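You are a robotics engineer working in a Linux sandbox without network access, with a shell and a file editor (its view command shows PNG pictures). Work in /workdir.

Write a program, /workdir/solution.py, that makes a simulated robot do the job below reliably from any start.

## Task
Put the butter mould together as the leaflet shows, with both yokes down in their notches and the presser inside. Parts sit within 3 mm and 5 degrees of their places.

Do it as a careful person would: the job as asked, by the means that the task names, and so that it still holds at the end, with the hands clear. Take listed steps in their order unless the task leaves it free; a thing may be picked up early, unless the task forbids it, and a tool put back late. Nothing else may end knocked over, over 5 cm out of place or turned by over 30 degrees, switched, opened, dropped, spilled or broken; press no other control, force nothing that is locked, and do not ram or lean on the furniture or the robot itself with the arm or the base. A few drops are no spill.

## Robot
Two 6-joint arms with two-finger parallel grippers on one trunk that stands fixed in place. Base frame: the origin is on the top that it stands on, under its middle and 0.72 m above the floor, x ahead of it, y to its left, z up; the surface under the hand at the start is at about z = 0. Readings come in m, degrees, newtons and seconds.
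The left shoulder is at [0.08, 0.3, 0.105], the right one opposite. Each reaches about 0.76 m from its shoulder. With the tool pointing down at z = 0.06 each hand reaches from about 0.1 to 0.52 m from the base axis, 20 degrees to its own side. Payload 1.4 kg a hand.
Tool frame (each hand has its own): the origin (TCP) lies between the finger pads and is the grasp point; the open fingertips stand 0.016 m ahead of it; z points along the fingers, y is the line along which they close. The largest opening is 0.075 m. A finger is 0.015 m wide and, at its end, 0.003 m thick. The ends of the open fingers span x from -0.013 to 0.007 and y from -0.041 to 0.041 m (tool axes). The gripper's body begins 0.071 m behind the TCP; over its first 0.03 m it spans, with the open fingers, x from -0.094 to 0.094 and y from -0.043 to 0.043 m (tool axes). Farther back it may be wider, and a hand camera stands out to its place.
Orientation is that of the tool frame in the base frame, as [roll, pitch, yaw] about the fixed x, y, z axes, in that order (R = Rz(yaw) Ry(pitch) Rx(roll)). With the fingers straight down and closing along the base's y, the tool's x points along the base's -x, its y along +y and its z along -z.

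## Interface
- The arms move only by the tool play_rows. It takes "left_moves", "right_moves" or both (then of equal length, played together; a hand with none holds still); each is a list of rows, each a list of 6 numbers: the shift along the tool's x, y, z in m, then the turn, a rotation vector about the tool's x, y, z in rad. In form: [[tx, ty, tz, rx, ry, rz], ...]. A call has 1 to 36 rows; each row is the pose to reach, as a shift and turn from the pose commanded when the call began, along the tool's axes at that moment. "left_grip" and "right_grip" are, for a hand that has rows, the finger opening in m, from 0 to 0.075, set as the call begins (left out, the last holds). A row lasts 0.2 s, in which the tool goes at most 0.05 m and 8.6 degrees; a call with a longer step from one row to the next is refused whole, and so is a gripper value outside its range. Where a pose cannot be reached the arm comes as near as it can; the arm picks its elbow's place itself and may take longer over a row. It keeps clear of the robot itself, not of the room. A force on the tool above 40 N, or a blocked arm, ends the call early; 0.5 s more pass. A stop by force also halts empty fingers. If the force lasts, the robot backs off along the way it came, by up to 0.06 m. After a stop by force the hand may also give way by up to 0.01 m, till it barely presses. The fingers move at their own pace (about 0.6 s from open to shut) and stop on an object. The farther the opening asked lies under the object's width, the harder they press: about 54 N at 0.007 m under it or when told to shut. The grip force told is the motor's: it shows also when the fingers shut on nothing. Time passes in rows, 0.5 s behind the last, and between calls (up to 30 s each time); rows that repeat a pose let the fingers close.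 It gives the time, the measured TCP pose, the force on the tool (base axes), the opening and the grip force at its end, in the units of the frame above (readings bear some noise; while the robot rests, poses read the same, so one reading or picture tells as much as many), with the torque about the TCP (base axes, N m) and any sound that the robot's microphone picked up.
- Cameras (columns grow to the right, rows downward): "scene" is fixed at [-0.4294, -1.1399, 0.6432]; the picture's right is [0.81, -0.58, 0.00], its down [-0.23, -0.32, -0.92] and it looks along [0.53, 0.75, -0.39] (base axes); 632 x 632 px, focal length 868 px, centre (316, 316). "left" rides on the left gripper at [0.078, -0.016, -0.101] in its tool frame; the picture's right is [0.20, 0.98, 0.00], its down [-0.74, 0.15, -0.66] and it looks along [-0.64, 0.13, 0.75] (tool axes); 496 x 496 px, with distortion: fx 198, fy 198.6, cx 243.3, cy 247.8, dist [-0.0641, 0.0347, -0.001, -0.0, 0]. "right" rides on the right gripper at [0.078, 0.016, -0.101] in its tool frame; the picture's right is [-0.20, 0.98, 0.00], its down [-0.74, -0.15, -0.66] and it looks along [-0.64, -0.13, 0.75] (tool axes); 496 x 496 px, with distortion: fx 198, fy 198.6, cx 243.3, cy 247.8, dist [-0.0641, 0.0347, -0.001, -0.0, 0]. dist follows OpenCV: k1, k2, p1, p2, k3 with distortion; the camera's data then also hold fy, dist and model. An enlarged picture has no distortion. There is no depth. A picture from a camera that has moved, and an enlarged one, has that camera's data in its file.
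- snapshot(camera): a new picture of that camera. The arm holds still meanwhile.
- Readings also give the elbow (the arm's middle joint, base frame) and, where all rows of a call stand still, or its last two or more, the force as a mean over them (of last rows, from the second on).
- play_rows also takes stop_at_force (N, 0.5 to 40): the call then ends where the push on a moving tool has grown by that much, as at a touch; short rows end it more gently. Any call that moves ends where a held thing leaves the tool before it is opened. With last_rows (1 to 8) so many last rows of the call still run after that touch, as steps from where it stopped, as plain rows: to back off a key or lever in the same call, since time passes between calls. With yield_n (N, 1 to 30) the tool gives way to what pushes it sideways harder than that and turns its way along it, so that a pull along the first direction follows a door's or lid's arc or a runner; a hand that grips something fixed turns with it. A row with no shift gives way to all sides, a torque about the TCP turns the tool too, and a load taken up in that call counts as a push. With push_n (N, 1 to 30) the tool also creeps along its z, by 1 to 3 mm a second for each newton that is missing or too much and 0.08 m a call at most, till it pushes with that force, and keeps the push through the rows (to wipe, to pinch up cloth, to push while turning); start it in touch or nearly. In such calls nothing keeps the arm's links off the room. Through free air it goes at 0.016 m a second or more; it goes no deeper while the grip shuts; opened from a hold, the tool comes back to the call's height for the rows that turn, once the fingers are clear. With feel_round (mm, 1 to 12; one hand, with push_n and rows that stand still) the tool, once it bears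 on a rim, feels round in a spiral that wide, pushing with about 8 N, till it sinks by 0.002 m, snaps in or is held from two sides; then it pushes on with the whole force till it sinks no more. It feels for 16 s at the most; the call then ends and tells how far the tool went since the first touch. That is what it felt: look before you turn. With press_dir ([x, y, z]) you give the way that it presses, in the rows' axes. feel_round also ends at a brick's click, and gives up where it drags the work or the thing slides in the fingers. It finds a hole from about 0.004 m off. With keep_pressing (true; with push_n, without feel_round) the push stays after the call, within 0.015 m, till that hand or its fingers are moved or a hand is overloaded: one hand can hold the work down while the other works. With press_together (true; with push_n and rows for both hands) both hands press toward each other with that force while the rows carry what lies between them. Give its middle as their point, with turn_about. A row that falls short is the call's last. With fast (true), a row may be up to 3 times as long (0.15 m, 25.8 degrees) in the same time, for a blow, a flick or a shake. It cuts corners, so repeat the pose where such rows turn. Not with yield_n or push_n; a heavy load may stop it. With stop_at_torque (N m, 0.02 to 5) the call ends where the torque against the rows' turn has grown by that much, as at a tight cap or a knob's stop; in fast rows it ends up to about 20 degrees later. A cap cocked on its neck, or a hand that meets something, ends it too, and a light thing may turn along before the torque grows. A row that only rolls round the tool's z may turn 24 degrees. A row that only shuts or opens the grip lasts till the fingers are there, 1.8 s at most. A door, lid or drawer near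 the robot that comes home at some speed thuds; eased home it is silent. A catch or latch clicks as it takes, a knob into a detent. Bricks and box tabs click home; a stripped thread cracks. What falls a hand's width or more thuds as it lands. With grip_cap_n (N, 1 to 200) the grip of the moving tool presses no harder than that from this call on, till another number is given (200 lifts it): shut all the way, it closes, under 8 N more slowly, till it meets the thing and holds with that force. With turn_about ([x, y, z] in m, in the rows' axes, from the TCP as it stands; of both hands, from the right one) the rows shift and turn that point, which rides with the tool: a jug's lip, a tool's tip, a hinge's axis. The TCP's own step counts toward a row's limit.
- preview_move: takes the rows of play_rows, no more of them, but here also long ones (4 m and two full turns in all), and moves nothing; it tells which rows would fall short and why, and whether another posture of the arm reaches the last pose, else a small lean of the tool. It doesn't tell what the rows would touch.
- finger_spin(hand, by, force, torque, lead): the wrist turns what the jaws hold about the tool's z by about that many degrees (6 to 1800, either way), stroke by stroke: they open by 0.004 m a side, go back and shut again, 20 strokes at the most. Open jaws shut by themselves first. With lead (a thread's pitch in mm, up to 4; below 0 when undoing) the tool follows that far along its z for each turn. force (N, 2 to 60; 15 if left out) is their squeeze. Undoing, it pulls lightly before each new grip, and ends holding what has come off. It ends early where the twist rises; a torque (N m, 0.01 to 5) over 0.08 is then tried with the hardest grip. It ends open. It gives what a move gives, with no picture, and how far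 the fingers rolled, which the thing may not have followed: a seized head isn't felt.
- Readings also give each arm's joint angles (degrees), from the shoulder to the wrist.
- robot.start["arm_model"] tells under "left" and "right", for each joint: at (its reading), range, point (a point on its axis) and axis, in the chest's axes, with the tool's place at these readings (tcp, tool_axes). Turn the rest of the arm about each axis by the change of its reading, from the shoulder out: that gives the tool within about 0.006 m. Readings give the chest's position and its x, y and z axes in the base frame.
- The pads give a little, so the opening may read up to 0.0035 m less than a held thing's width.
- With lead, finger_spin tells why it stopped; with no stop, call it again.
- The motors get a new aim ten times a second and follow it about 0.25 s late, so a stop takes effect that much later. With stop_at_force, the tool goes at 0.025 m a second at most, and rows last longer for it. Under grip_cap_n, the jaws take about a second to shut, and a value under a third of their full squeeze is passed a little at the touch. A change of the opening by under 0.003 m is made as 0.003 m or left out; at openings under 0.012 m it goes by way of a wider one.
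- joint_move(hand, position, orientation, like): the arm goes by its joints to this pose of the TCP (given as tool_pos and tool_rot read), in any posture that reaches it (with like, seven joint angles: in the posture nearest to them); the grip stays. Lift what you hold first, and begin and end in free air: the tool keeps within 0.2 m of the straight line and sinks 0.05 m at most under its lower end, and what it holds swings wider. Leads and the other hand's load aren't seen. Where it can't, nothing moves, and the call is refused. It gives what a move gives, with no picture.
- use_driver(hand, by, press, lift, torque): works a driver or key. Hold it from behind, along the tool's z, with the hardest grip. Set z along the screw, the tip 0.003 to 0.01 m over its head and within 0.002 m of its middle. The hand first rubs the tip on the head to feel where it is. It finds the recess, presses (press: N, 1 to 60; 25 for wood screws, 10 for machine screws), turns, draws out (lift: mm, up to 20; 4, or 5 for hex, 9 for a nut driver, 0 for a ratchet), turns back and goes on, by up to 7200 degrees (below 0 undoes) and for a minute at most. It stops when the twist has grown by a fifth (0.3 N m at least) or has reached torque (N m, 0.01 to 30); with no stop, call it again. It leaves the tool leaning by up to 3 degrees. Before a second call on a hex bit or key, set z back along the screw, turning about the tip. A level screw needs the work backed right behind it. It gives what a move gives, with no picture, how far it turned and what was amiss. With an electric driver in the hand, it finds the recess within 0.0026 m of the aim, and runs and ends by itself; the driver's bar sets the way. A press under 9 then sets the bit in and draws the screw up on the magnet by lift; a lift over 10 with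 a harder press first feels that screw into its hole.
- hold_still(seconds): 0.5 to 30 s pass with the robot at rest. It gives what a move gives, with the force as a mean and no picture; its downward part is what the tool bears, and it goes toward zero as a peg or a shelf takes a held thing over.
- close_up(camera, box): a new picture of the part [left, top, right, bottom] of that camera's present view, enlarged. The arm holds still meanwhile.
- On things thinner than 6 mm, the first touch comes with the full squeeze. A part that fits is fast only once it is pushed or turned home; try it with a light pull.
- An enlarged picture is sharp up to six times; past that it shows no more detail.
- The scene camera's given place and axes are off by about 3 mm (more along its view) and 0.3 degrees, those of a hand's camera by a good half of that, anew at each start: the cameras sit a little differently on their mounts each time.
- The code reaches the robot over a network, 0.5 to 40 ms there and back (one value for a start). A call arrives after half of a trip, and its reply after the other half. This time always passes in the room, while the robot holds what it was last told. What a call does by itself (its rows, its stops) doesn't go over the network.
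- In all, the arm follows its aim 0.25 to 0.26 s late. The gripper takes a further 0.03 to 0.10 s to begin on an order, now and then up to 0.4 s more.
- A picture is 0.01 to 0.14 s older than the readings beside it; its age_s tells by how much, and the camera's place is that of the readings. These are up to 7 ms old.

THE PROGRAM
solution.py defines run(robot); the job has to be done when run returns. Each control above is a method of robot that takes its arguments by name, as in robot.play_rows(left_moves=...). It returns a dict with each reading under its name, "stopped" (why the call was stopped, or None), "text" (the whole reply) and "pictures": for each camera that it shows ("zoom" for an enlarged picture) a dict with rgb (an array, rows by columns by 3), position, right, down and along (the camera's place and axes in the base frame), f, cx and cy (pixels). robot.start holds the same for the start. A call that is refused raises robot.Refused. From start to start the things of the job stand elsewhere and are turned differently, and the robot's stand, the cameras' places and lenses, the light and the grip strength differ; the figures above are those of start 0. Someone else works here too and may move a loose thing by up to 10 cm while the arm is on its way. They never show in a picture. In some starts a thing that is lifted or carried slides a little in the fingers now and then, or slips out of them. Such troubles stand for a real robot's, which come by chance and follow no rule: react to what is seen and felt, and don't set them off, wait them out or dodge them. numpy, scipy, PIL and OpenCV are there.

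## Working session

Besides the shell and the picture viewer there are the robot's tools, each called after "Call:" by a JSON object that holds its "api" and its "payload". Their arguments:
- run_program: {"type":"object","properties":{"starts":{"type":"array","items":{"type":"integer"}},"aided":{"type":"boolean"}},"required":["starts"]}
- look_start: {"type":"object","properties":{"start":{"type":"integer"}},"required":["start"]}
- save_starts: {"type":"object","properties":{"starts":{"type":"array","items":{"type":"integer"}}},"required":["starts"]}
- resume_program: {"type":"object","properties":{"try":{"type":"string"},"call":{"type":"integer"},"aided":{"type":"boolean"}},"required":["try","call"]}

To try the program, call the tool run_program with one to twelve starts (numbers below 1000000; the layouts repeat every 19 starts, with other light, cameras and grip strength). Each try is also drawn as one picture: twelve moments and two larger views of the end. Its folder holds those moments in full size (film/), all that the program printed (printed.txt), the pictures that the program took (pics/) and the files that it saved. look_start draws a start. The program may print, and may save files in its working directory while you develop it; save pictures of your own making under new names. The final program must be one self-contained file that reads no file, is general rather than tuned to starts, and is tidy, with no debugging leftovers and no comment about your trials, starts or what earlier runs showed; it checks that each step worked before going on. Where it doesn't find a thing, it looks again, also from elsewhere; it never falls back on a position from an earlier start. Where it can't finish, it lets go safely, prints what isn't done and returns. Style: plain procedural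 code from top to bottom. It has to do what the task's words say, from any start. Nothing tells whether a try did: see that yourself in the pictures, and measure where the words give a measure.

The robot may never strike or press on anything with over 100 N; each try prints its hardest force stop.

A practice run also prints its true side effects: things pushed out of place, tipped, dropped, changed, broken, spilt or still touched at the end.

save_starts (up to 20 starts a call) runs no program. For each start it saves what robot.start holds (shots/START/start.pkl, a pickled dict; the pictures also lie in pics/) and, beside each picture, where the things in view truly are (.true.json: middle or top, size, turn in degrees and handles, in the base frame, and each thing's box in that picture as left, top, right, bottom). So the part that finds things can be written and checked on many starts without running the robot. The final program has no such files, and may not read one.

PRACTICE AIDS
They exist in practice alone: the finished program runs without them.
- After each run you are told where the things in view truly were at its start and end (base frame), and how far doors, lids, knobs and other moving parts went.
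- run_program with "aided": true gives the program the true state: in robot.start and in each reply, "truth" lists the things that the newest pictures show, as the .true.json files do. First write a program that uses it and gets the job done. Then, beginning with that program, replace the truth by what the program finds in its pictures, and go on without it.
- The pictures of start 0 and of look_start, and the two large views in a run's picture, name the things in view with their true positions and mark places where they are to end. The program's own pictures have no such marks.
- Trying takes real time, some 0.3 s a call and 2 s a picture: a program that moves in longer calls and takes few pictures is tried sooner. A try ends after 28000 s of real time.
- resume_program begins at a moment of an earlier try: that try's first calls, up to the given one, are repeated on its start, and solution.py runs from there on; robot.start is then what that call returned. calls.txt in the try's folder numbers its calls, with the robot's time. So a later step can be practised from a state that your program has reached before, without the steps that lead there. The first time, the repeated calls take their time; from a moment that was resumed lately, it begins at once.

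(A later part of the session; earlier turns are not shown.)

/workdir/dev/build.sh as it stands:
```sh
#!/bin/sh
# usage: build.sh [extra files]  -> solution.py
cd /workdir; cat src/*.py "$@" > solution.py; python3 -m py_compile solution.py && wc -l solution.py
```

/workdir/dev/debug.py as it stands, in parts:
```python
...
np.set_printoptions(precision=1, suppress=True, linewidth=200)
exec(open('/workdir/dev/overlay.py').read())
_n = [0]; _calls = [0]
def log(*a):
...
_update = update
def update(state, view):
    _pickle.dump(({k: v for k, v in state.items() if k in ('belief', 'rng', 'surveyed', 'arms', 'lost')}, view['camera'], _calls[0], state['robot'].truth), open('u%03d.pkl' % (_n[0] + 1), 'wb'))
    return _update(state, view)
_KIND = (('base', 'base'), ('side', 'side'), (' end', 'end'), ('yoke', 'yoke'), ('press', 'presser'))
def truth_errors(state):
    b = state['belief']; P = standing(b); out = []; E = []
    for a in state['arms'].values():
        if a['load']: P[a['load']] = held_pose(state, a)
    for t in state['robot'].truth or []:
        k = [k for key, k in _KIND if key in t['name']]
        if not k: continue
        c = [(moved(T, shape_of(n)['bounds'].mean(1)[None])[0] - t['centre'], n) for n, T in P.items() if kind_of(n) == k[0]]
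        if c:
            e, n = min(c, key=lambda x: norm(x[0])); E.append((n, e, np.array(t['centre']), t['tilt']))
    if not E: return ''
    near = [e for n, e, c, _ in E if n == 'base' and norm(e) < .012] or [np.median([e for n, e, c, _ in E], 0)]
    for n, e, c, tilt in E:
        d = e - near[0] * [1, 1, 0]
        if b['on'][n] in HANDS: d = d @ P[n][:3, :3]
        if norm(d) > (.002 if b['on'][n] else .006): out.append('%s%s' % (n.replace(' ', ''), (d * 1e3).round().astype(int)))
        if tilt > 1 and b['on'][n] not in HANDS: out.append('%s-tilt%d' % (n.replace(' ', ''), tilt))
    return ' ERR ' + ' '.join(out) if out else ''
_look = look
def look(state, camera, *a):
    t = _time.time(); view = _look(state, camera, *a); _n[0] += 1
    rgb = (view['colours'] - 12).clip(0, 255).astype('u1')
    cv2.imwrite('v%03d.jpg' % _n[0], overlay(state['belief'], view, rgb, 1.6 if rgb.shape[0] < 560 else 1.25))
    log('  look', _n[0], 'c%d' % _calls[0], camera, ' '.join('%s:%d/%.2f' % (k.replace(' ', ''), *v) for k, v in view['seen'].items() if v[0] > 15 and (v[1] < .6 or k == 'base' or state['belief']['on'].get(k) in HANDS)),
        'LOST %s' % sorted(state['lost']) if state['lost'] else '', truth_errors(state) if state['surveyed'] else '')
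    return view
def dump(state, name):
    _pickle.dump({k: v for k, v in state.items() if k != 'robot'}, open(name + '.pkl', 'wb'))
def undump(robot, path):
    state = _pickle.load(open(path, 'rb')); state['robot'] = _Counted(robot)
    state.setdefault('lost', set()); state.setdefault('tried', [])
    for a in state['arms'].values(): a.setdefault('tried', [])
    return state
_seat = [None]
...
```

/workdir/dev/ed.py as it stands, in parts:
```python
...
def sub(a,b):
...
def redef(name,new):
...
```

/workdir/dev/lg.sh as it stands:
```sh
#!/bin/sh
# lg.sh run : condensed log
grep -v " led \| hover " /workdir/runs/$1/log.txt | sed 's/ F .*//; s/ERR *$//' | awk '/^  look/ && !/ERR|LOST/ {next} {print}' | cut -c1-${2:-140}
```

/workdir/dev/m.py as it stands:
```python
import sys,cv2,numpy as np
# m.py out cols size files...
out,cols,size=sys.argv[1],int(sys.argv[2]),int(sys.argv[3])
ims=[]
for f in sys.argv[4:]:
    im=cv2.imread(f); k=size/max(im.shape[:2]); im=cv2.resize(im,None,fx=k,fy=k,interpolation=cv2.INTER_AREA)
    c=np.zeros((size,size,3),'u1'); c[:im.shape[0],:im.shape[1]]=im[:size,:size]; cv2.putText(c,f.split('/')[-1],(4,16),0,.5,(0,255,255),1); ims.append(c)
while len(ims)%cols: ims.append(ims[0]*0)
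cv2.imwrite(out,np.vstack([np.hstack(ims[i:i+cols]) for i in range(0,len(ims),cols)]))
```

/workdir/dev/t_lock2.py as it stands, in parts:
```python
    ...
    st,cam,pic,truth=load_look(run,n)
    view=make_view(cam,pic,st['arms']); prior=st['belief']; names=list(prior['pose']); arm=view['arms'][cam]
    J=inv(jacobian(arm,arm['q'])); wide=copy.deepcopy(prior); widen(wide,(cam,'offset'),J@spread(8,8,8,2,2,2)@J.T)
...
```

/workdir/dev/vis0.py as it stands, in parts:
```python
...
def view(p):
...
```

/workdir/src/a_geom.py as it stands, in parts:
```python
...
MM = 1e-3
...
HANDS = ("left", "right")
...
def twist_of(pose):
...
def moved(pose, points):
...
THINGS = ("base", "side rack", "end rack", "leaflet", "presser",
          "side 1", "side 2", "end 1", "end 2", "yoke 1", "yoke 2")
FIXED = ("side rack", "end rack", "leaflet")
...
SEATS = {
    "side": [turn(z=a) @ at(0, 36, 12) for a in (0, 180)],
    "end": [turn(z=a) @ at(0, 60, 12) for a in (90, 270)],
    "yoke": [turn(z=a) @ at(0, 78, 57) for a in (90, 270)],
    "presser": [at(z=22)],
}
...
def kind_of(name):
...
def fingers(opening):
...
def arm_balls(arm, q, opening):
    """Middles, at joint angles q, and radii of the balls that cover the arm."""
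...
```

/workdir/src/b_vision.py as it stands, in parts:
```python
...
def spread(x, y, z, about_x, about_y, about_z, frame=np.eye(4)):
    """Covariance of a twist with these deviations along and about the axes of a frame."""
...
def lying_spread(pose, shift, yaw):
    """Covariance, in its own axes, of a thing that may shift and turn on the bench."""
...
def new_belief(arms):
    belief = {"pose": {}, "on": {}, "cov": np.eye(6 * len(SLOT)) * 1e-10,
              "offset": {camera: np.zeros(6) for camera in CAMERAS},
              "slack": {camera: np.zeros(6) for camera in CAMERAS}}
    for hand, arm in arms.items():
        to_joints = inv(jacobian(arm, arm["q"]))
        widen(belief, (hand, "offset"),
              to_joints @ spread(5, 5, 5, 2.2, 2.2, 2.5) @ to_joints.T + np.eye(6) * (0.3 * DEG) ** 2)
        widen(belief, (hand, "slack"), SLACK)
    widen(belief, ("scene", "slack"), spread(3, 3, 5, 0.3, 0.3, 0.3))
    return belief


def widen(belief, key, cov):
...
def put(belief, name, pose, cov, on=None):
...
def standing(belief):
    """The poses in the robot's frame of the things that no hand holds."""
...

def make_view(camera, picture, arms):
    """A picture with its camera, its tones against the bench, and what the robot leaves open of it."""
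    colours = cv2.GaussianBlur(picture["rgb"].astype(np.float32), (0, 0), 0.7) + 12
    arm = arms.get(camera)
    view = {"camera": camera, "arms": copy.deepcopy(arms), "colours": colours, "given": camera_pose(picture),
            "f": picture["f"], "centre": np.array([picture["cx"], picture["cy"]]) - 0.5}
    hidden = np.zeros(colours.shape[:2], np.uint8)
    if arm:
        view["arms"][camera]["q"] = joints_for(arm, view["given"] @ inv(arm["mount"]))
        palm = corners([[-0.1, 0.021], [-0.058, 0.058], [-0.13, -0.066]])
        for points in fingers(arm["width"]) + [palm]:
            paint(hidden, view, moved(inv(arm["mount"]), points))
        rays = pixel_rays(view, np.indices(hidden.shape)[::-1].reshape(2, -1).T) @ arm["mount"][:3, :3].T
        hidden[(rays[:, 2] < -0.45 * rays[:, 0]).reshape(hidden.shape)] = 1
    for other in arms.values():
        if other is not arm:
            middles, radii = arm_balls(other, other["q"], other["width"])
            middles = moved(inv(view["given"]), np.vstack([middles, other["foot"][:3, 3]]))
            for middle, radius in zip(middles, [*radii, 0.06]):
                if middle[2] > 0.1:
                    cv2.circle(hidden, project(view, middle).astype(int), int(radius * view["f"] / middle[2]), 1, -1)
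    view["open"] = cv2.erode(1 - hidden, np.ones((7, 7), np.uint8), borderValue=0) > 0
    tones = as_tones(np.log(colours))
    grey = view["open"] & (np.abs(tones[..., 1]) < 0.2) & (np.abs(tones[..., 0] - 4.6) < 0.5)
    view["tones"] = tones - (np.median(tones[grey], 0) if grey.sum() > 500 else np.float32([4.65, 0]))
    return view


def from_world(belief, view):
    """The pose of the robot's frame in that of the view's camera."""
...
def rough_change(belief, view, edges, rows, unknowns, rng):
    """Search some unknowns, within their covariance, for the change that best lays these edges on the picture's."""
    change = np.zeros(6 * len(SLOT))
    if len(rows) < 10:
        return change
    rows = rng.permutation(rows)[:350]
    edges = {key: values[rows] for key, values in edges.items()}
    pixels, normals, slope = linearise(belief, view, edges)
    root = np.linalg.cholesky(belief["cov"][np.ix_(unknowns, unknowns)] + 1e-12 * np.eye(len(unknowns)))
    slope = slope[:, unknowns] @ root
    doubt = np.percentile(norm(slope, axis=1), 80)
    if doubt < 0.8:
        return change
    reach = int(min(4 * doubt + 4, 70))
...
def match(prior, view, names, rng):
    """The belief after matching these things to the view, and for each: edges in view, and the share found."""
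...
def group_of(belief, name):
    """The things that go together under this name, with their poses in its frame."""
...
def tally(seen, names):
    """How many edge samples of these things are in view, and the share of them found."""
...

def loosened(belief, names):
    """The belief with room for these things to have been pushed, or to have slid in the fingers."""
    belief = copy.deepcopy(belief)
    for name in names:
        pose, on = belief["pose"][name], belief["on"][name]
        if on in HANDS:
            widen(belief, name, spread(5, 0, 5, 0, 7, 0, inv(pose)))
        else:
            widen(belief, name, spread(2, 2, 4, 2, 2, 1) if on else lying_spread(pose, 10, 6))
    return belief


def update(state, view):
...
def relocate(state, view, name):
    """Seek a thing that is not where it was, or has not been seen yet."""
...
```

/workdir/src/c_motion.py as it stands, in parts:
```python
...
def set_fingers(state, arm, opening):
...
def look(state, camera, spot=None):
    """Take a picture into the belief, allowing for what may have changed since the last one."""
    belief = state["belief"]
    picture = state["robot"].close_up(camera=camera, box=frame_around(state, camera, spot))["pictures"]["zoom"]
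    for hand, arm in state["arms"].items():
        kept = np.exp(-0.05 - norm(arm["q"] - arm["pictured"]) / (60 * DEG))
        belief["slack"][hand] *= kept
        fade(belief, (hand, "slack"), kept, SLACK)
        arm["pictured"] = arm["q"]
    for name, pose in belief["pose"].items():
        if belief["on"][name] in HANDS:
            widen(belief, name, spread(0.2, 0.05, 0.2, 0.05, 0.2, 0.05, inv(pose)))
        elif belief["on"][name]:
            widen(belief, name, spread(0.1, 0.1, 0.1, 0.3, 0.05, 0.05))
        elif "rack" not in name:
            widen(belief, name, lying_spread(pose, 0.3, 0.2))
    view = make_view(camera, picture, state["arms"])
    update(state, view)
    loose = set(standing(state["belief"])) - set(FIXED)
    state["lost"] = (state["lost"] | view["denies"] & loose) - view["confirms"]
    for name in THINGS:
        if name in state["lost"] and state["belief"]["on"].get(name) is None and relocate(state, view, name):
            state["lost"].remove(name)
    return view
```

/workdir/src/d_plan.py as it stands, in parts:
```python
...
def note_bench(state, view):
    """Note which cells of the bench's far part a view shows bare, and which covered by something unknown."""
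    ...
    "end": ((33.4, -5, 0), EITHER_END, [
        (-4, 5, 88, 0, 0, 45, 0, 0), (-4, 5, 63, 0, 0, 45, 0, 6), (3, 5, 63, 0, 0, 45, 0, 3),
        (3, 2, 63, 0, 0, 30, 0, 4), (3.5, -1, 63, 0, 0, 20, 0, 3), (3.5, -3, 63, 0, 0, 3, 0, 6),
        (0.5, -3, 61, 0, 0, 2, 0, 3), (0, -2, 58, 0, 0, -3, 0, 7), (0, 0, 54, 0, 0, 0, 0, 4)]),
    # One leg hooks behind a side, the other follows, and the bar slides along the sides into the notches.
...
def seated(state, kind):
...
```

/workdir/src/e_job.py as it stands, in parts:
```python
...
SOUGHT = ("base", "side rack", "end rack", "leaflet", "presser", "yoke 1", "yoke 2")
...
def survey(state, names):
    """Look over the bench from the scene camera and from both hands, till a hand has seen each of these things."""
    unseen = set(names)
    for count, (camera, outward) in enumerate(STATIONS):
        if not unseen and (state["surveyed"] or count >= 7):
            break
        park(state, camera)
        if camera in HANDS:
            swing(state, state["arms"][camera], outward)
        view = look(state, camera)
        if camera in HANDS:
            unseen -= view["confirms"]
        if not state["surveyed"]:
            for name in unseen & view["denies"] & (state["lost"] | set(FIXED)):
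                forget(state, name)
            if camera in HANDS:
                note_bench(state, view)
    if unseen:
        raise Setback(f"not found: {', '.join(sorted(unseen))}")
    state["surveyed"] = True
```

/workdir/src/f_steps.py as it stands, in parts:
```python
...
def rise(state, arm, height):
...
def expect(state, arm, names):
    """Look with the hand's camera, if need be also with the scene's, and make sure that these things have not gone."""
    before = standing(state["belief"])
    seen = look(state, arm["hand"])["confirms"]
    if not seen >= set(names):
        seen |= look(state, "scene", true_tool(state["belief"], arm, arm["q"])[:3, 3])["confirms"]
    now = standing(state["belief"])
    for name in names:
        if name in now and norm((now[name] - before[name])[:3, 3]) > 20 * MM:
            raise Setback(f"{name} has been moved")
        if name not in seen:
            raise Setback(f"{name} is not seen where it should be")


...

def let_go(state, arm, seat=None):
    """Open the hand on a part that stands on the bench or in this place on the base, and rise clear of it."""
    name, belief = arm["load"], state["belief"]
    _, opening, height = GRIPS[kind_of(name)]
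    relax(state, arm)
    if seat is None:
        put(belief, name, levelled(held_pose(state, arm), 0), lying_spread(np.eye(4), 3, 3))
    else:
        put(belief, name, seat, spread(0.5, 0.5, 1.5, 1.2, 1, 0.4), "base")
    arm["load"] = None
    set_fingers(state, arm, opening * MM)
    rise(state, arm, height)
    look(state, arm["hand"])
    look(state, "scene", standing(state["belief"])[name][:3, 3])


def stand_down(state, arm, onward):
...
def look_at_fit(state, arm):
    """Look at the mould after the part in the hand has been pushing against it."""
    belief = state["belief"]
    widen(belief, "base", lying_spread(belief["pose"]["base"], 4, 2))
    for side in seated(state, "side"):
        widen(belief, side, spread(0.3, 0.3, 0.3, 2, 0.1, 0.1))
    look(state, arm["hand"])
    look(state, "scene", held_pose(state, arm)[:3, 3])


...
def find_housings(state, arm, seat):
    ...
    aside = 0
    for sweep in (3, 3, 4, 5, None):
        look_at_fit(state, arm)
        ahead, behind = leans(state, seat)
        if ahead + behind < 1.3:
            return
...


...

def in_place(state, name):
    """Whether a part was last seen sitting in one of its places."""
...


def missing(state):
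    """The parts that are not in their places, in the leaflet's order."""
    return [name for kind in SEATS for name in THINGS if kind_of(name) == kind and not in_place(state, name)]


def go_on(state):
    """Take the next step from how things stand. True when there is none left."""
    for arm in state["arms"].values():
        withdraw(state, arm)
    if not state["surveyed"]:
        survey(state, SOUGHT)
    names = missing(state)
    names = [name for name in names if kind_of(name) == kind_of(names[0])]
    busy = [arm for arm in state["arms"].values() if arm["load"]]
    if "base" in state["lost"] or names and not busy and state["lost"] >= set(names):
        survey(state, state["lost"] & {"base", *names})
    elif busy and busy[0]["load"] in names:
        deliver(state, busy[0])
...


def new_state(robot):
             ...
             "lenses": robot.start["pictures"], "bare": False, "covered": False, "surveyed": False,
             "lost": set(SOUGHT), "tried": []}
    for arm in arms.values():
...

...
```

```bash
cd /workdir && cp -r src dev/src_v2 && python3 - <<'E'
import sys; sys.path.insert(0,'/workdir/dev')
from ed import *
sub('to_joints @ spread(5, 5, 5, 2.2, 2.2, 2.5) @','to_joints @ spread(9, 9, 7, 3, 3, 3) @')
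sub('''def make_view(camera, picture, arms):''','''def make_view(belief, camera, picture, arms):''')
sub('''            middles, radii = arm_balls(other, other["q"], other["width"])
            middles = moved(inv(view["given"]), np.vstack([middles, other["foot"][:3, 3]]))''','''            middles, radii = arm_balls(other, other["q"] + belief["offset"][other["hand"]], other["width"])
            middles = moved(from_world(belief, view), np.vstack([middles, other["foot"][:3, 3]]))''')
sub('make_view(camera, picture, state["arms"])','make_view(belief, camera, picture, state["arms"])')
sub('''    if len(rows) < 10:
        return change
    rows = rng''','''    if len(rows) < 25:
        return change
    rows = rng''')
redef('loosened','''
def loosened(belief, names):
    """The belief with room for these things to have been pushed, or to have slid in the fingers."""
    belief = copy.deepcopy(belief)
    for name in names:
        pose = belief["pose"][name]
        if belief["on"][name]:
            widen(belief, name, spread(5, 0, 5, 0, 7, 0, inv(pose)))
        else:
            widen(belief, name, lying_spread(pose, 10, 6) + spread(0, 0, 0, 4 * (kind_of(name) in ("side", "end")), 0, 0))
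    return belief
''')
redef('update','''
def update(state, view):
    """Take a view into the belief, and note in it which things it confirms and which it contradicts."""
    prior, camera = state["belief"], view["camera"]
    names = [name for name in prior["pose"] if name != "leaflet" or not state["surveyed"]]

    def share(seen, name):
        return tally(seen, group_of(prior, name))[1]

    def below(limit, count):
        return [name for name in names if tally(seen, group_of(prior, name))[0] >= count and share(seen, name) < limit]

    attempts = []
    while len(attempts) < 5 and not any(tally(seen, names)[1] > 0.7 for _, seen in attempts):
        attempts.append(match(prior, view, names, state["rng"]))
    belief, seen = max(attempts, key=lambda attempt: tally(attempt[1], names)[1])
    count, overall = tally(seen, names)
    if count > 150 and overall > 0.65:
        state["trusted"].add(camera)
    if camera not in state["trusted"]:
        view.update(seen=seen, confirms=set(), denies=set())
        return
    doubtful = [name for name in below(0.7, 40) if name not in FIXED and prior["on"][name] in (None, camera)]
    if doubtful:
        again = match(loosened(prior, doubtful), view, names, state["rng"])[1]
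        shifted = [name for name in doubtful if share(again, name) > max(share(seen, name) + 0.2, 0.7)]
        if shifted:
            prior = loosened(prior, shifted)
            belief, seen = match(prior, view, names, state["rng"])
    astray = {member for name in below(0.5, 20) for member in group_of(prior, name)}
    if astray:
        belief, again = match(prior, view, [name for name in names if name not in astray], state["rng"])
        seen.update(again)
    state["belief"] = belief
    view.update(seen=seen, confirms={name for name in names if name not in astray and seen[name][0] >= 25},
                denies={name for name in astray if seen[name][0] >= 40})
''')
sub('''        elif belief["on"][name]:
            widen(belief, name, spread(0.1, 0.1, 0.1, 0.3, 0.05, 0.05))
        elif "rack" not in name:
            widen(belief, name, lying_spread(pose, 0.3, 0.2))
''','''        elif name in seated(state, "side"):
            widen(belief, name, spread(0, 0, 0, 0.3, 0, 0))
        elif belief["on"][name] is None and name not in FIXED:
            widen(belief, name, lying_spread(pose, 0.3, 0.2))
''')
sub('''    loose = set(standing(state["belief"])) - set(FIXED)
    state["lost"] = (state["lost"] | view["denies"] & loose) - view["confirms"]
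    for name in THINGS:
        if name in state["lost"] and state["belief"]["on"].get(name) is None and relocate(state, view, name):
''','''    loose = [name for name in THINGS if state["belief"]["on"].get(name) is None]
    state["lost"] = (state["lost"] | view["denies"] & set(loose) - set(FIXED)) - view["confirms"]
    for name in loose:
        if name in state["lost"] and camera in state["trusted"] and relocate(state, view, name):
''')
sub('"lost": set(SOUGHT), "tried": []}','"lost": set(SOUGHT), "trusted": {"scene"}, "seat": {}, "tried": []}')
sub('''        put(belief, name, seat, spread(0.5, 0.5, 1.5, 1.2, 1, 0.4), "base")
''','''        take_as_seated(state, name, seat)
''')
sub('''def let_go(state, arm, seat=None):''','''def take_as_seated(state, name, seat):
    """Believe a part to sit in this place on the base, with the play that it has there."""
    state["seat"][name] = seat
    put(state["belief"], name, seat, spread(0.3, 0.3, 0.2, 2.5 if kind_of(name) == "side" else 0.4, 0.1, 0.2), "base")


def let_go(state, arm, seat=None):''')
sub('''    set_fingers(state, arm, opening * MM)
    rise(state, arm, height)
    look(state, arm["hand"])
    look(state, "scene", standing(state["belief"])[name][:3, 3])
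''','''    set_fingers(state, arm, opening * MM)
    rise(state, arm, height)
    state["lost"].add(name)
    look(state, arm["hand"])
    look(state, "scene", standing(state["belief"])[name][:3, 3])
''')
sub('''        widen(belief, side, spread(0.3, 0.3, 0.3, 2, 0.1, 0.1))''','''        take_as_seated(state, side, state["seat"][side])''')
redef('in_place','')
redef('missing','''
def missing(state):
    """The parts that are not in their places, in the leaflet's order."""
    return [name for kind in SEATS for name in THINGS if kind_of(name) == kind and name not in seated(state, kind)]


def check_seated(state, name):
    """Look for a part that was not seen after it was let go; if no view shows it in its place, take it to be loose."""
    try:
        survey(state, {name})
    except Setback:
        put(state["belief"], name, standing(state["belief"])[name], spread(2, 2, 5, 2, 2, 2))
        raise
''')
sub('''    if "base" in state["lost"] or names and not busy and state["lost"] >= set(names):
        survey(state, state["lost"] & {"base", *names})
''','''    unseen = [name for kind in SEATS for name in seated(state, kind) if name in state["lost"]]
    if "base" in state["lost"] or names and not busy and state["lost"] >= set(names):
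        survey(state, state["lost"] & {"base", *names})
    elif unseen:
        check_seated(state, unseen[0])
''')
sub('''        for name in names:
            if state["belief"]["on"][name]:
                put(state["belief"], name, standing(state["belief"])[name], spread(1, 1, 1, 1, 1, 1))
''','')
sub('''        if camera in HANDS:
            unseen -= view["confirms"]
''','''        if camera in HANDS or state["surveyed"]:
            unseen -= view["confirms"]
''')
sub('''        if not unseen and (state["surveyed"] or count >= 7):''','''        if not unseen and (state["surveyed"] or count >= 7 and state["trusted"] >= set(HANDS)):''')
sub('''            if camera in HANDS:
                note_bench(state, view)''','''            if camera in state["trusted"] - {"scene"}:
                note_bench(state, view)''')
sub('for sweep in (3, 3, 4, 5, None):','for sweep in (3, 3, 4, 4, 5, 5, None):')
sub('''        (-4, 5, 88, 0, 0, 45, 0, 0), (-4, 5, 63, 0, 0, 45, 0, 6), (3, 5, 63, 0, 0, 45, 0, 3),
        (3, 2, 63, 0, 0, 30, 0, 4), (3.5, -1, 63, 0, 0, 20, 0, 3), (3.5, -3, 63, 0, 0, 3, 0, 6),
        (0.5, -3, 61, 0, 0, 2, 0, 3),''','''        (-4, 5, 88, 0, 0, 45, 0, 0), (-4, 5, 63, 0, 0, 45, 0, 6), (1.5, 5, 63, 0, 0, 45, 0, 3),
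        (1.5, 2.5, 63, 0, 0, 30, 0, 4), (1.5, -0.5, 63, 0, 0, 20, 0, 3), (1.5, -3, 63, 0, 0, 3, 0, 6),
        (0, -3, 61, 0, 0, 2, 0, 3),''')
s=open('/workdir/dev/debug.py').read()
s=s.replace("('belief', 'rng', 'surveyed', 'arms', 'lost')","('belief', 'rng', 'surveyed', 'arms', 'lost', 'trusted')")
s=s.replace("    if not E: return ''\n","    E = [x for x in E if x[0] not in state['lost']]\n    if not E: return ''\n").replace("(.002 if b['on'][n] else .006)","(.0025 if b['on'][n] else .009)")
s+='''_loosened = loosened; _lo = []
def loosened(belief, names):
    _lo.append(names); return _loosened(belief, names)
_update2 = update
def update(state, view):
    _lo.clear(); before = dict(state['belief']['pose']); _update2(state, view)
    if len(_lo) > 1:
        for n in _lo[1]: log('   SHIFTED', n, twist_of(inv(before[n]) @ state['belief']['pose'][n]) * [1e3, 1e3, 1e3, 57, 57, 57])
_search = search
def search(state, view, name, rest):
    before = state['belief']['pose'].get(name); r = _search(state, view, name, rest)
    if state['surveyed'] and r: log('   FOUND', name, twist_of(inv(before) @ state['belief']['pose'][name]) * [1e3, 1e3, 1e3, 57, 57, 57])
    return r
'''
open('/workdir/dev/debug.py','w').write(s)
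for f in ('t_lock2','t_lock','t_res','t_err','t_own'):
    p='/workdir/dev/%s.py'%f; s=open(p).read().replace("make_view(cam,","make_view(st['belief'],cam,"); open(p,'w').write(s)
E
sed -i 's/ERR|LOST/ERR|LOST|SHIFT/' dev/lg.sh; dev/build.sh dev/debug.py
```

```text
1724 solution.py
```

Call:
{"api": "run_program", "payload": {"starts": [6,7,8,9,10,11], "aided": true}}

```text
start 6: the program ran to its end; ended at 619 s after 344 calls; force stops 0; side effects: none; picture: runs/018_start6/film.png
truly, at the start (base frame, m): carved mould base middle [0.396, -0.184, 0.011], turned -129.0 degrees; mould side middle [0.345, 0.068, 0.046], turned 0.0 degrees; mould end middle [0.325, -0.384, 0.046], turned -90.0 degrees; mould yoke middle [0.47, 0.238, 0.019], turned 111.0 degrees; mould side middle [0.345, 0.012, 0.046], turned 0.0 degrees; mould end middle [0.325, -0.436, 0.046], turned -90.0 degrees; mould yoke middle [0.346, 0.124, 0.019], turned 95.0 degrees; butter presser middle [0.349, -0.586, 0.05], turned 72.0 degrees; leaflet middle [0.648, -0.266, 0.133], turned -85.0 degrees; cream crock middle [0.685, 0.3, 0.075], turned -90.0 degrees
truly, at the end (base frame, m): carved mould base middle [0.394, -0.184, 0.011], turned -129.0 degrees; mould side middle [0.422, -0.207, 0.05], turned -129.0 degrees; mould end middle [0.356, -0.23, 0.05], turned -129.0 degrees; mould yoke middle [0.443, -0.124, 0.076], turned 51.0 degrees; mould side middle [0.366, -0.161, 0.05], turned 51.0 degrees; mould end middle [0.432, -0.138, 0.05], turned -129.0 degrees; mould yoke middle [0.345, -0.244, 0.076], turned 51.0 degrees; butter presser middle [0.393, -0.184, 0.072], turned 51.0 degrees
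[154] Setback: end 1 has not found both housings
[215] Setback: end 2 did not go home
[344] Not in place: nothing

start 7: the program ran to its end; ended at 477 s after 270 calls; force stops 0; side effects: none; picture: runs/018_start7/film.png
truly, at the start (base frame, m): carved mould base middle [0.25, -0.216, 0.011], turned 164.0 degrees; mould side middle [0.295, 0.018, 0.046], turned 0.0 degrees; mould end middle [0.275, -0.434, 0.046], turned -90.0 degrees; mould yoke middle [0.346, 0.202, 0.019], turned -80.0 degrees; mould side middle [0.295, -0.038, 0.046], turned 0.0 degrees; mould end middle [0.275, -0.486, 0.046], turned -90.0 degrees; mould yoke middle [0.392, -0.097, 0.019], turned 74.0 degrees; butter presser middle [0.329, -0.575, 0.05], turned -160.0 degrees; cream crock middle [0.635, 0.25, 0.075], turned -90.0 degrees; leaflet middle [0.571, -0.348, 0.133], turned -88.0 degrees
truly, at the end (base frame, m): carved mould base middle [0.253, -0.217, 0.011], turned 163.0 degrees; mould side middle [0.242, -0.252, 0.05], turned 163.0 degrees; mould end middle [0.311, -0.235, 0.05], turned -17.0 degrees; mould yoke middle [0.178, -0.196, 0.076], turned 163.0 degrees; mould side middle [0.263, -0.183, 0.05], turned -17.0 degrees; mould end middle [0.195, -0.201, 0.05], turned -17.0 degrees; mould yoke middle [0.327, -0.24, 0.076], turned 163.0 degrees; butter presser middle [0.252, -0.218, 0.072], turned -17.0 degrees
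[270] Not in place: nothing

start 8: the program ran to its end; ended at 409 s after 223 calls; force stops 0; side effects: bm yoke0 is still touched; picture: runs/018_start8/film.png
truly, at the start (base frame, m): carved mould base middle [0.319, -0.154, 0.011], turned 117.0 degrees; mould side middle [0.345, 0.118, 0.046], turned 0.0 degrees; mould end middle [0.325, -0.334, 0.046], turned -90.0 degrees; mould yoke middle [0.148, 0.163, 0.019], turned -57.0 degrees; mould side middle [0.345, 0.062, 0.046], turned 0.0 degrees; mould end middle [0.325, -0.386, 0.046], turned -90.0 degrees; mould yoke middle [0.443, 0.243, 0.019], turned -61.0 degrees; butter presser middle [0.326, -0.543, 0.05], turned 92.0 degrees; cream crock middle [0.685, 0.35, 0.075], turned -90.0 degrees; leaflet middle [0.658, -0.111, 0.133], turned -100.0 degrees; butter crock middle [0.695, -0.61, 0.045], turned -90.0 degrees
truly, at the end (base frame, m): carved mould base middle [0.317, -0.147, 0.011], turned 117.0 degrees; mould side middle [0.285, -0.163, 0.05], turned 117.0 degrees; mould end middle [0.344, -0.201, 0.05], turned -63.0 degrees; mould yoke middle [0.149, 0.161, 0.123], turned -58.0 degrees; mould side middle [0.349, -0.131, 0.05], turned -63.0 degrees; mould end middle [0.291, -0.093, 0.05], turned -63.0 degrees; mould yoke middle [0.352, -0.217, 0.076], turned 116.0 degrees; butter presser middle [0.326, -0.543, 0.05], turned 92.0 degrees
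[223] Setback: the left arm has no clear way
[223] Setback: the left arm has no clear way
[223] Setback: the left arm has no clear way
[223] Setback: the left arm has no clear way
[223] Setback: the left arm has no clear way
[223] Setback: the left arm has no clear way
[223] Setback: the left arm has no clear way
[223] Setback: the left arm has no clear way
[223] Not in place: yoke 2, presser

start 9: the program ran to its end; ended at 464 s after 261 calls; force stops 0; side effects: none; picture: runs/018_start9/film.png
truly, at the start (base frame, m): carved mould base middle [0.231, -0.067, 0.011], turned -161.0 degrees; mould side middle [0.345, 0.168, 0.046], turned 0.0 degrees; mould end middle [0.325, -0.284, 0.046], turned -90.0 degrees; mould yoke middle [0.337, 0.252, 0.019], turned -76.0 degrees; mould side middle [0.345, 0.112, 0.046], turned 0.0 degrees; mould end middle [0.325, -0.336, 0.046], turned -90.0 degrees; mould yoke middle [0.309, 0.331, 0.019], turned 131.0 degrees; butter presser middle [0.437, -0.157, 0.05], turned 92.0 degrees; cream crock middle [0.685, 0.4, 0.075], turned -90.0 degrees; leaflet middle [0.637, 0.01, 0.133], turned -77.0 degrees; butter crock middle [0.695, -0.56, 0.045], turned -90.0 degrees
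truly, at the end (base frame, m): carved mould base middle [0.236, -0.066, 0.011], turned -163.0 degrees; mould side middle [0.225, -0.032, 0.05], turned 17.0 degrees; mould end middle [0.293, -0.049, 0.05], turned 17.0 degrees; mould yoke middle [0.31, -0.044, 0.076], turned -163.0 degrees; mould side middle [0.247, -0.101, 0.05], turned -163.0 degrees; mould end middle [0.179, -0.085, 0.05], turned 17.0 degrees; mould yoke middle [0.161, -0.09, 0.076], turned 17.0 degrees; butter presser middle [0.235, -0.068, 0.072], turned -163.0 degrees
[261] Not in place: nothing

start 10: the program ran to its end; ended at 451 s after 257 calls; force stops 0; side effects: none; picture: runs/018_start10/film.png
truly, at the start (base frame, m): carved mould base middle [0.35, -0.279, 0.011], turned -55.0 degrees; mould side middle [0.295, 0.018, 0.046], turned 0.0 degrees; mould end middle [0.275, -0.434, 0.046], turned -90.0 degrees; mould yoke middle [0.392, 0.077, 0.019], turned -76.0 degrees; mould side middle [0.295, -0.038, 0.046], turned 0.0 degrees; mould end middle [0.275, -0.486, 0.046], turned -90.0 degrees; mould yoke middle [0.227, 0.156, 0.019], turned -179.0 degrees; butter presser middle [0.349, -0.623, 0.05], turned 8.0 degrees; leaflet middle [0.576, -0.373, 0.133], turned -90.0 degrees; cream crock middle [0.635, 0.25, 0.075], turned -90.0 degrees
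truly, at the end (base frame, m): carved mould base middle [0.349, -0.279, 0.011], turned -55.0 degrees; mould side middle [0.319, -0.3, 0.05], turned 125.0 degrees; mould end middle [0.314, -0.23, 0.05], turned -55.0 degrees; mould yoke middle [0.393, -0.343, 0.076], turned -55.0 degrees; mould side middle [0.378, -0.259, 0.05], turned -55.0 degrees; mould end middle [0.383, -0.329, 0.05], turned -55.0 degrees; mould yoke middle [0.304, -0.216, 0.076], turned 125.0 degrees; butter presser middle [0.347, -0.279, 0.072], turned 125.0 degrees
[257] Not in place: nothing

start 11: the program ran to its end; ended at 516 s after 295 calls; force stops 0; side effects: none; picture: runs/018_start11/film.png
truly, at the start (base frame, m): carved mould base middle [0.429, -0.135, 0.011], turned 175.0 degrees; mould side middle [0.345, 0.168, 0.046], turned 0.0 degrees; mould end middle [0.325, -0.284, 0.046], turned -90.0 degrees; mould yoke middle [0.359, 0.266, 0.019], turned 176.0 degrees; mould side middle [0.345, 0.112, 0.046], turned 0.0 degrees; mould end middle [0.325, -0.336, 0.046], turned -90.0 degrees; mould yoke middle [0.21, -0.036, 0.019], turned 84.0 degrees; butter presser middle [0.243, -0.546, 0.05], turned -10.0 degrees; cream crock middle [0.685, 0.4, 0.075], turned -90.0 degrees; leaflet middle [0.678, -0.115, 0.133], turned -93.0 degrees; butter crock middle [0.695, -0.56, 0.045], turned -90.0 degrees
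truly, at the end (base frame, m): carved mould base middle [0.431, -0.134, 0.011], turned 174.0 degrees; mould side middle [0.427, -0.171, 0.05], turned 174.0 degrees; mould end middle [0.49, -0.141, 0.05], turned -6.0 degrees; mould yoke middle [0.507, -0.142, 0.076], turned -6.0 degrees; mould side middle [0.434, -0.099, 0.05], turned -6.0 degrees; mould end middle [0.37, -0.129, 0.05], turned -6.0 degrees; mould yoke middle [0.353, -0.127, 0.076], turned 175.0 degrees; butter presser middle [0.429, -0.136, 0.072], turned -6.0 degrees
[295] Not in place: nothing
```

```bash
cd /workdir; for s in 6 7 8 9 10 11; do echo "== $s"; grep -h "SHIFTED\|FOUND\|>>>\|leans\|LOST\|settle\|^ fit\|      end" runs/018_start$s/log.txt | grep -v "look [1-9] " | sed 's/ F .*//' | cut -c1-130 | awk '/leans/{printf "%s |", $2" "$3; next} /^ fit/{printf "\n%s %s %s: ", $2,$3,$6; next} /^      end/{printf " %s", $0; next} {printf "\n   %s\n", $0}' | tr -s ' '; echo; done
```

```text
== 6

 SHIFTED base [-16.2 -0.1 -0. -0. 0. -1.1]

 SHIFTED end 1 [-14.3 -10.3 0. 0.5 -0. -1.5]

 SHIFTED end 2 [-14.6 -9.5 0. 1.4 -0. -2.2]

 SHIFTED presser [ 0.1 11. 0. -0. -0. 0.3]

 SHIFTED presser [-20.1 9.7 -0. -0. 0. -2. ]

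 SHIFTED base [13.6 -2.8 -0. -0. 0. 0.1]

 look 10 c27 left LOST ['presser'] 

 look 11 c29 left LOST ['presser'] 

 look 12 c32 right base:446/0.94 LOST ['presser'] 

 look 13 c34 right base:494/0.93 LOST ['presser'] 

 look 14 c36 right base:490/0.99 LOST ['presser'] ERR yoke1[12 -1 0] yoke2[9 3 0]

 look 15 c38 right base:329/1.00 LOST ['presser'] ERR yoke1[13 0 0] yoke2[10 3 0]

 look 16 c43 right base:427/0.98 side2:153/0.97 LOST ['presser'] ERR yoke1[13 0 0] side2[6 2 0] yoke2[10 3 0]

side 2 right: 
 look 17 c47 right base:331/0.98 side2:123/0.97 LOST ['presser'] ERR yoke1[14 0 0] yoke2[10 3 0]

 look 18 c49 right base:316/0.91 side2:99/0.64 LOST ['presser'] ERR yoke1[14 0 0] yoke2[10 3 0]

 look 19 c50 scene base:417/0.97 side2:46/0.83 LOST ['presser'] ERR yoke1[10 0 0]

 look 20 c55 right base:233/0.90 side2:93/0.70 LOST ['presser'] ERR yoke1[10 2 0]

 look 21 c56 scene base:396/0.97 LOST ['presser'] ERR yoke1[10 1 0]
 end [-0.7 0.1 -0.8] [-0.3 0.1 -0.1]
 look 22 c60 right base:320/0.81 LOST ['presser'] ERR yoke1[10 1 0]

 look 23 c61 scene base:446/0.96 LOST ['presser'] ERR yoke1[10 1 0]

 look 24 c64 left base:119/0.79 LOST ['presser'] ERR yoke1[10 0 0]

 look 25 c67 left base:93/0.86 side2:76/0.55 LOST ['presser'] ERR yoke1[10 0 0]

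 look 26 c71 left base:111/0.83 side1:164/0.98 LOST ['presser'] ERR side1[6 1 1] yoke1[10 0 0]

 look 27 c75 left base:124/0.82 side1:163/0.99 LOST ['presser'] ERR side1[-4 1 2] yoke1[10 0 0]

 look 28 c81 left base:121/0.74 LOST ['presser'] ERR yoke1[10 0 0]

 look 29 c82 scene base:29/1.00 LOST ['presser'] ERR yoke1[10 0 0]

 look 30 c87 right base:123/0.73 LOST ['presser'] ERR yoke1[10 0 0]

 look 31 c91 right LOST ['presser'] ERR yoke1[10 1 0]

 look 32 c97 right base:40/1.00 side1:172/1.00 LOST ['presser'] ERR side1[-5 2 1] yoke1[11 1 0]

side 1 right: 
 look 33 c101 right base:118/0.97 side1:159/0.79 LOST ['presser'] ERR yoke1[12 1 0] yoke2[8 3 0]

 look 34 c103 right base:140/0.99 side1:155/0.75 LOST ['presser'] ERR yoke1[12 2 0] yoke2[9 4 0]

 look 35 c104 scene base:261/0.96 LOST ['presser'] ERR yoke1[12 1 0]

 look 36 c109 right base:125/0.94 side1:107/0.97 LOST ['presser'] ERR yoke1[11 2 0]

 look 37 c110 scene base:224/0.96 LOST ['presser'] ERR yoke1[11 2 0]
 end [ 0.3 -0.9 -0.9] [-1.1 0.4 -0. ]
 look 38 c114 right base:198/0.81 LOST ['presser'] ERR yoke1[11 2 0]

 look 39 c115 scene base:288/0.96 LOST ['presser'] ERR yoke1[10 2 0]

 SHIFTED end 2 [-2.2 -3.7 -0. -0. -0. -4.7]

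end 1 right: -0.6 5.8 |5.6 -0.1 |5.4 0.2 |5.2 3.6 |4.9 5.4 |4.4 4.3 |-0.7 5.5 | end [ 3.4 -0.7 52. ] [-0.4 0.1 0.2]
 >>> [154] Setback: end 1 has not found both housings

end 1 right: 1.7 0.0 |-0.5 0.4 | end [-0.1 0.5 0.8] [ 0.2 -0.7 0.1]
end 2 right: 5.5 0.3 |0.9 0.4 |0.1 1.0 | end [-2.6 -0.8 7.5] [ 0.5 -0.5 -0.7]
 >>> [215] Setback: end 2 did not go home

end 2 right: 2.7 0.2 |-0.2 0.7 | end [-1.1 -0.9 4. ] [ 0.2 -0.4 -0.4]
 settle [-0.7 -1.5 0.1] [-0.1 -0.4 -0.1]

yoke 2 right: 
 SHIFTED yoke 2 [ 0.1 -0. -0. -0. 0.9 0. ]
 end [0.3 0.4 0.7] [ 0.6 0. -0. ]
yoke 1 left: end [-0.3 -0.6 0.9] [-0.3 0.3 0.4]
presser call (-1,: end [ 0.6 -0.1 -0.4] [-0.7 -0.2 -0.1]
 >>> [344] Not in place: nothing

== 7

side 2 right: end [ 0.3 -0.7 -0.3] [-0.2 -0.1 0. ]
side 1 right: end [ 0.4 0.1 -0.1] [ 0. -0.2 -0.1]
end 1 right: 
 SHIFTED end 1 [ 0.8 -0.1 0.7 -0. -2.5 -0.1]
-0.3 0.2 | end [-1.5 0.6 -0.3] [-0.1 0.2 -0.7]
end 2 right: -0.2 1.1 | end [-0.5 -0.5 -1.3] [-0.5 0.2 -0.3]
yoke 2 right: end [ 0.1 0.3 -0.1] [0.4 0.2 0.1]
 SHIFTED yoke 1 [ 1.3 -0.9 -1.5 -0.1 -2.2 0.2]

yoke 1 left: end [-1.2 -1.1 -0.5] [ 0.5 -0.4 0.4]
presser call (-1,: end [0.7 1.2 0.2] [-0. -0.5 -0. ]
 >>> [270] Not in place: nothing

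== 8

side 2 left: end [ 2. -0.9 0. ] [-0.2 -0.3 -0.4]
 SHIFTED yoke 1 [ 2.1 1. 0. 0. -0.1 0.1]

 look 19 c58 right base:173/0.64 side1:302/0.41 LOST ['side 1'] 

side 1 right: 
 settle [ 2.8 -2.3 5. ] [-0.1 -0.8 0.1]
 end [-0.4 0.5 0.9] [ 0.1 -0.3 0.1]
end 2 right: -0.5 0.5 | end [ 0.2 -0.4 -0.2] [ 0.3 -0.5 -0.2]
end 1 right: -0.2 0.3 | end [ 0.5 0.5 -0.4] [-0. -0.2 0. ]
yoke 1 right: end [-0.7 0.1 -0.1] [ 0. -0.2 -0.6]
 >>> [223] Setback: the left arm has no clear way

 >>> [223] Setback: the left arm has no clear way

 >>> [223] Setback: the left arm has no clear way

 >>> [223] Setback: the left arm has no clear way

 >>> [223] Setback: the left arm has no clear way

 >>> [223] Setback: the left arm has no clear way

 >>> [223] Setback: the left arm has no clear way

 >>> [223] Setback: the left arm has no clear way

 >>> [223] Not in place: yoke 2, presser

== 9

side 1 left: end [ 0.5 0.3 -0.5] [ 0.4 -0. 0.2]
side 2 right: end [-0. -0.2 -0.4] [ 0.1 -0. 0.2]
end 1 right: -0.2 2.0 |-0.1 0.2 | end [ 1. 1.5 -0.3] [0. 0. 0.]
end 2 right: -0.1 2.0 |0.2 -0.3 | end [-0.1 -0.9 -0.3] [ 0.1 0.3 -0.1]
yoke 2 left: end [ 1. 0.6 -0.9] [-0.6 0.3 0.2]
yoke 1 left: end [-0. 0.8 -1.4] [0.9 0.4 0.3]
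presser call (-1,: end [-0.9 0.9 -0.1] [0. 0.3 0.1]
 >>> [261] Not in place: nothing

== 10

side 2 right: 
 SHIFTED side 2 [ 1.3 -0. -4.8 -0. -1.2 0. ]
 end [ 0.5 0.1 -0.4] [-0.5 -0.2 -0.2]
side 1 right: 
 SHIFTED side 1 [-3.5 0.2 -1.7 0. 4.2 -0. ]
 end [-0.8 -0.4 -0.7] [0.1 0.3 0.1]
 SHIFTED end 2 [ 0.3 -0.5 -2.6 -0. -3.6 -0. ]

end 2 right: 0.5 0.1 | end [-0.5 1.5 2.6] [ 0.6 0.1 -0.2]
end 1 right: -0.5 1.4 | end [-0.5 -0.9 0.6] [-0.2 0.2 -0.2]
yoke 1 right: end [-0.9 -0.4 -0.2] [0.3 0.4 0.2]
yoke 2 right: end [-1.7 0.9 -2.1] [ 0.4 -0. 0.5]
presser call (-1,: end [ 0.3 1.2 -0.2] [-0.2 -0.5 0.3]
 look 84 c239 right base:164/0.87 presser:33/0.15 LOST ['presser'] 

 look 85 c240 scene base:230/0.90 presser:29/0.14 LOST ['presser'] 

 look 86 c242 scene base:67/0.97 side2:23/0.39 presser:29/0.45 LOST ['presser'] 

 look 87 c244 left base:24/1.00 LOST ['presser'] 

 look 88 c246 left LOST ['presser'] 

 look 89 c248 left LOST ['presser'] 

 look 90 c251 right base:209/0.74 LOST ['presser'] 

 look 91 c253 right base:240/0.67 LOST ['presser'] 

 >>> [257] Not in place: nothing

== 11

side 2 right: end [ 0.1 -0.8 -0.9] [-0.1 0.1 -0. ]
 look 16 c48 right base:252/0.86 side2:199/0.46 LOST ['side 2'] 

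 look 17 c49 scene base:78/0.82 LOST ['side 2'] 

side 1 right: end [-0.8 1.5 -0.5] [0.3 0.4 0.2]
end 2 right: -0.3 2.6 |0.3 0.1 | end [ 0.4 0.4 -0.2] [ 0.2 -0.2 0. ]
end 1 right: 0.3 -0.1 | end [ 0.8 -0.2 0.1] [-0.1 -0. -0.1]
 look 60 c179 right base:95/0.31 LOST ['base'] 

yoke 1 right: end [0.8 0.5 1. ] [ 0.4 -0. 0.5]
yoke 2 right: end [0.6 1. 0.3] [0.6 0.6 0.8]
presser call (-1,: end [1.3 1.3 0.3] [ 0.1 -0.1 -0.2]
 look 92 c291 right base:69/0.70 end2:38/0.34 presser:46/0.15 LOST ['presser'] 

 look 93 c292 scene base:234/0.65 side1:90/0.34 side2:90/0.44 end2:38/0.58 LOST ['presser'] 

 >>> [295] Not in place: nothing
```

```bash
cd /workdir && head -20 runs/018_start6/log.txt | cut -c1-200; python3 dev/m.py dev/a.png 3 600 runs/018_start6/v00[4-9].jpg
```

```text
  (relocate 3.5s)
  (relocate 7.5s)
  (relocate 5.4s)
  look 1 c7 scene   
  look 2 c9 left base:398/0.96  
  look 3 c11 left base:275/0.93 leaflet:92/0.18  
  look 4 c13 left   
  look 5 c16 right base:378/0.31 endrack:25/0.00 leaflet:59/0.02  
   SHIFTED base [-16.2  -0.1  -0.   -0.    0.   -1.1]
   SHIFTED end 1 [-14.3 -10.3   0.    0.5  -0.   -1.5]
   SHIFTED end 2 [-14.6  -9.5   0.    1.4  -0.   -2.2]
   SHIFTED presser [ 0.1 11.   0.  -0.  -0.   0.3]
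  look 6 c18 right base:403/0.87 siderack:78/0.41 side1:127/0.06 side2:187/0.21 endrack:72/0.31 leaflet:56/0.00 presser:69/0.40 yoke1:117/0.10 LOST ['side 1', 'side 2'] 
   SHIFTED presser [-20.1   9.7  -0.   -0.    0.   -2. ]
  look 7 c20 right base:400/0.99 leaflet:74/0.09 LOST ['side 1', 'side 2'] 
   SHIFTED base [13.6 -2.8 -0.  -0.   0.   0.1]
  look 8 c23 left base:238/1.00 endrack:88/0.40 end1:23/0.17 end2:17/0.35  
  look 9 c25 left base:270/0.95 presser:54/0.11 LOST ['presser'] 
  look 10 c27 left  LOST ['presser'] 
  look 11 c29 left  LOST ['presser'] 
```

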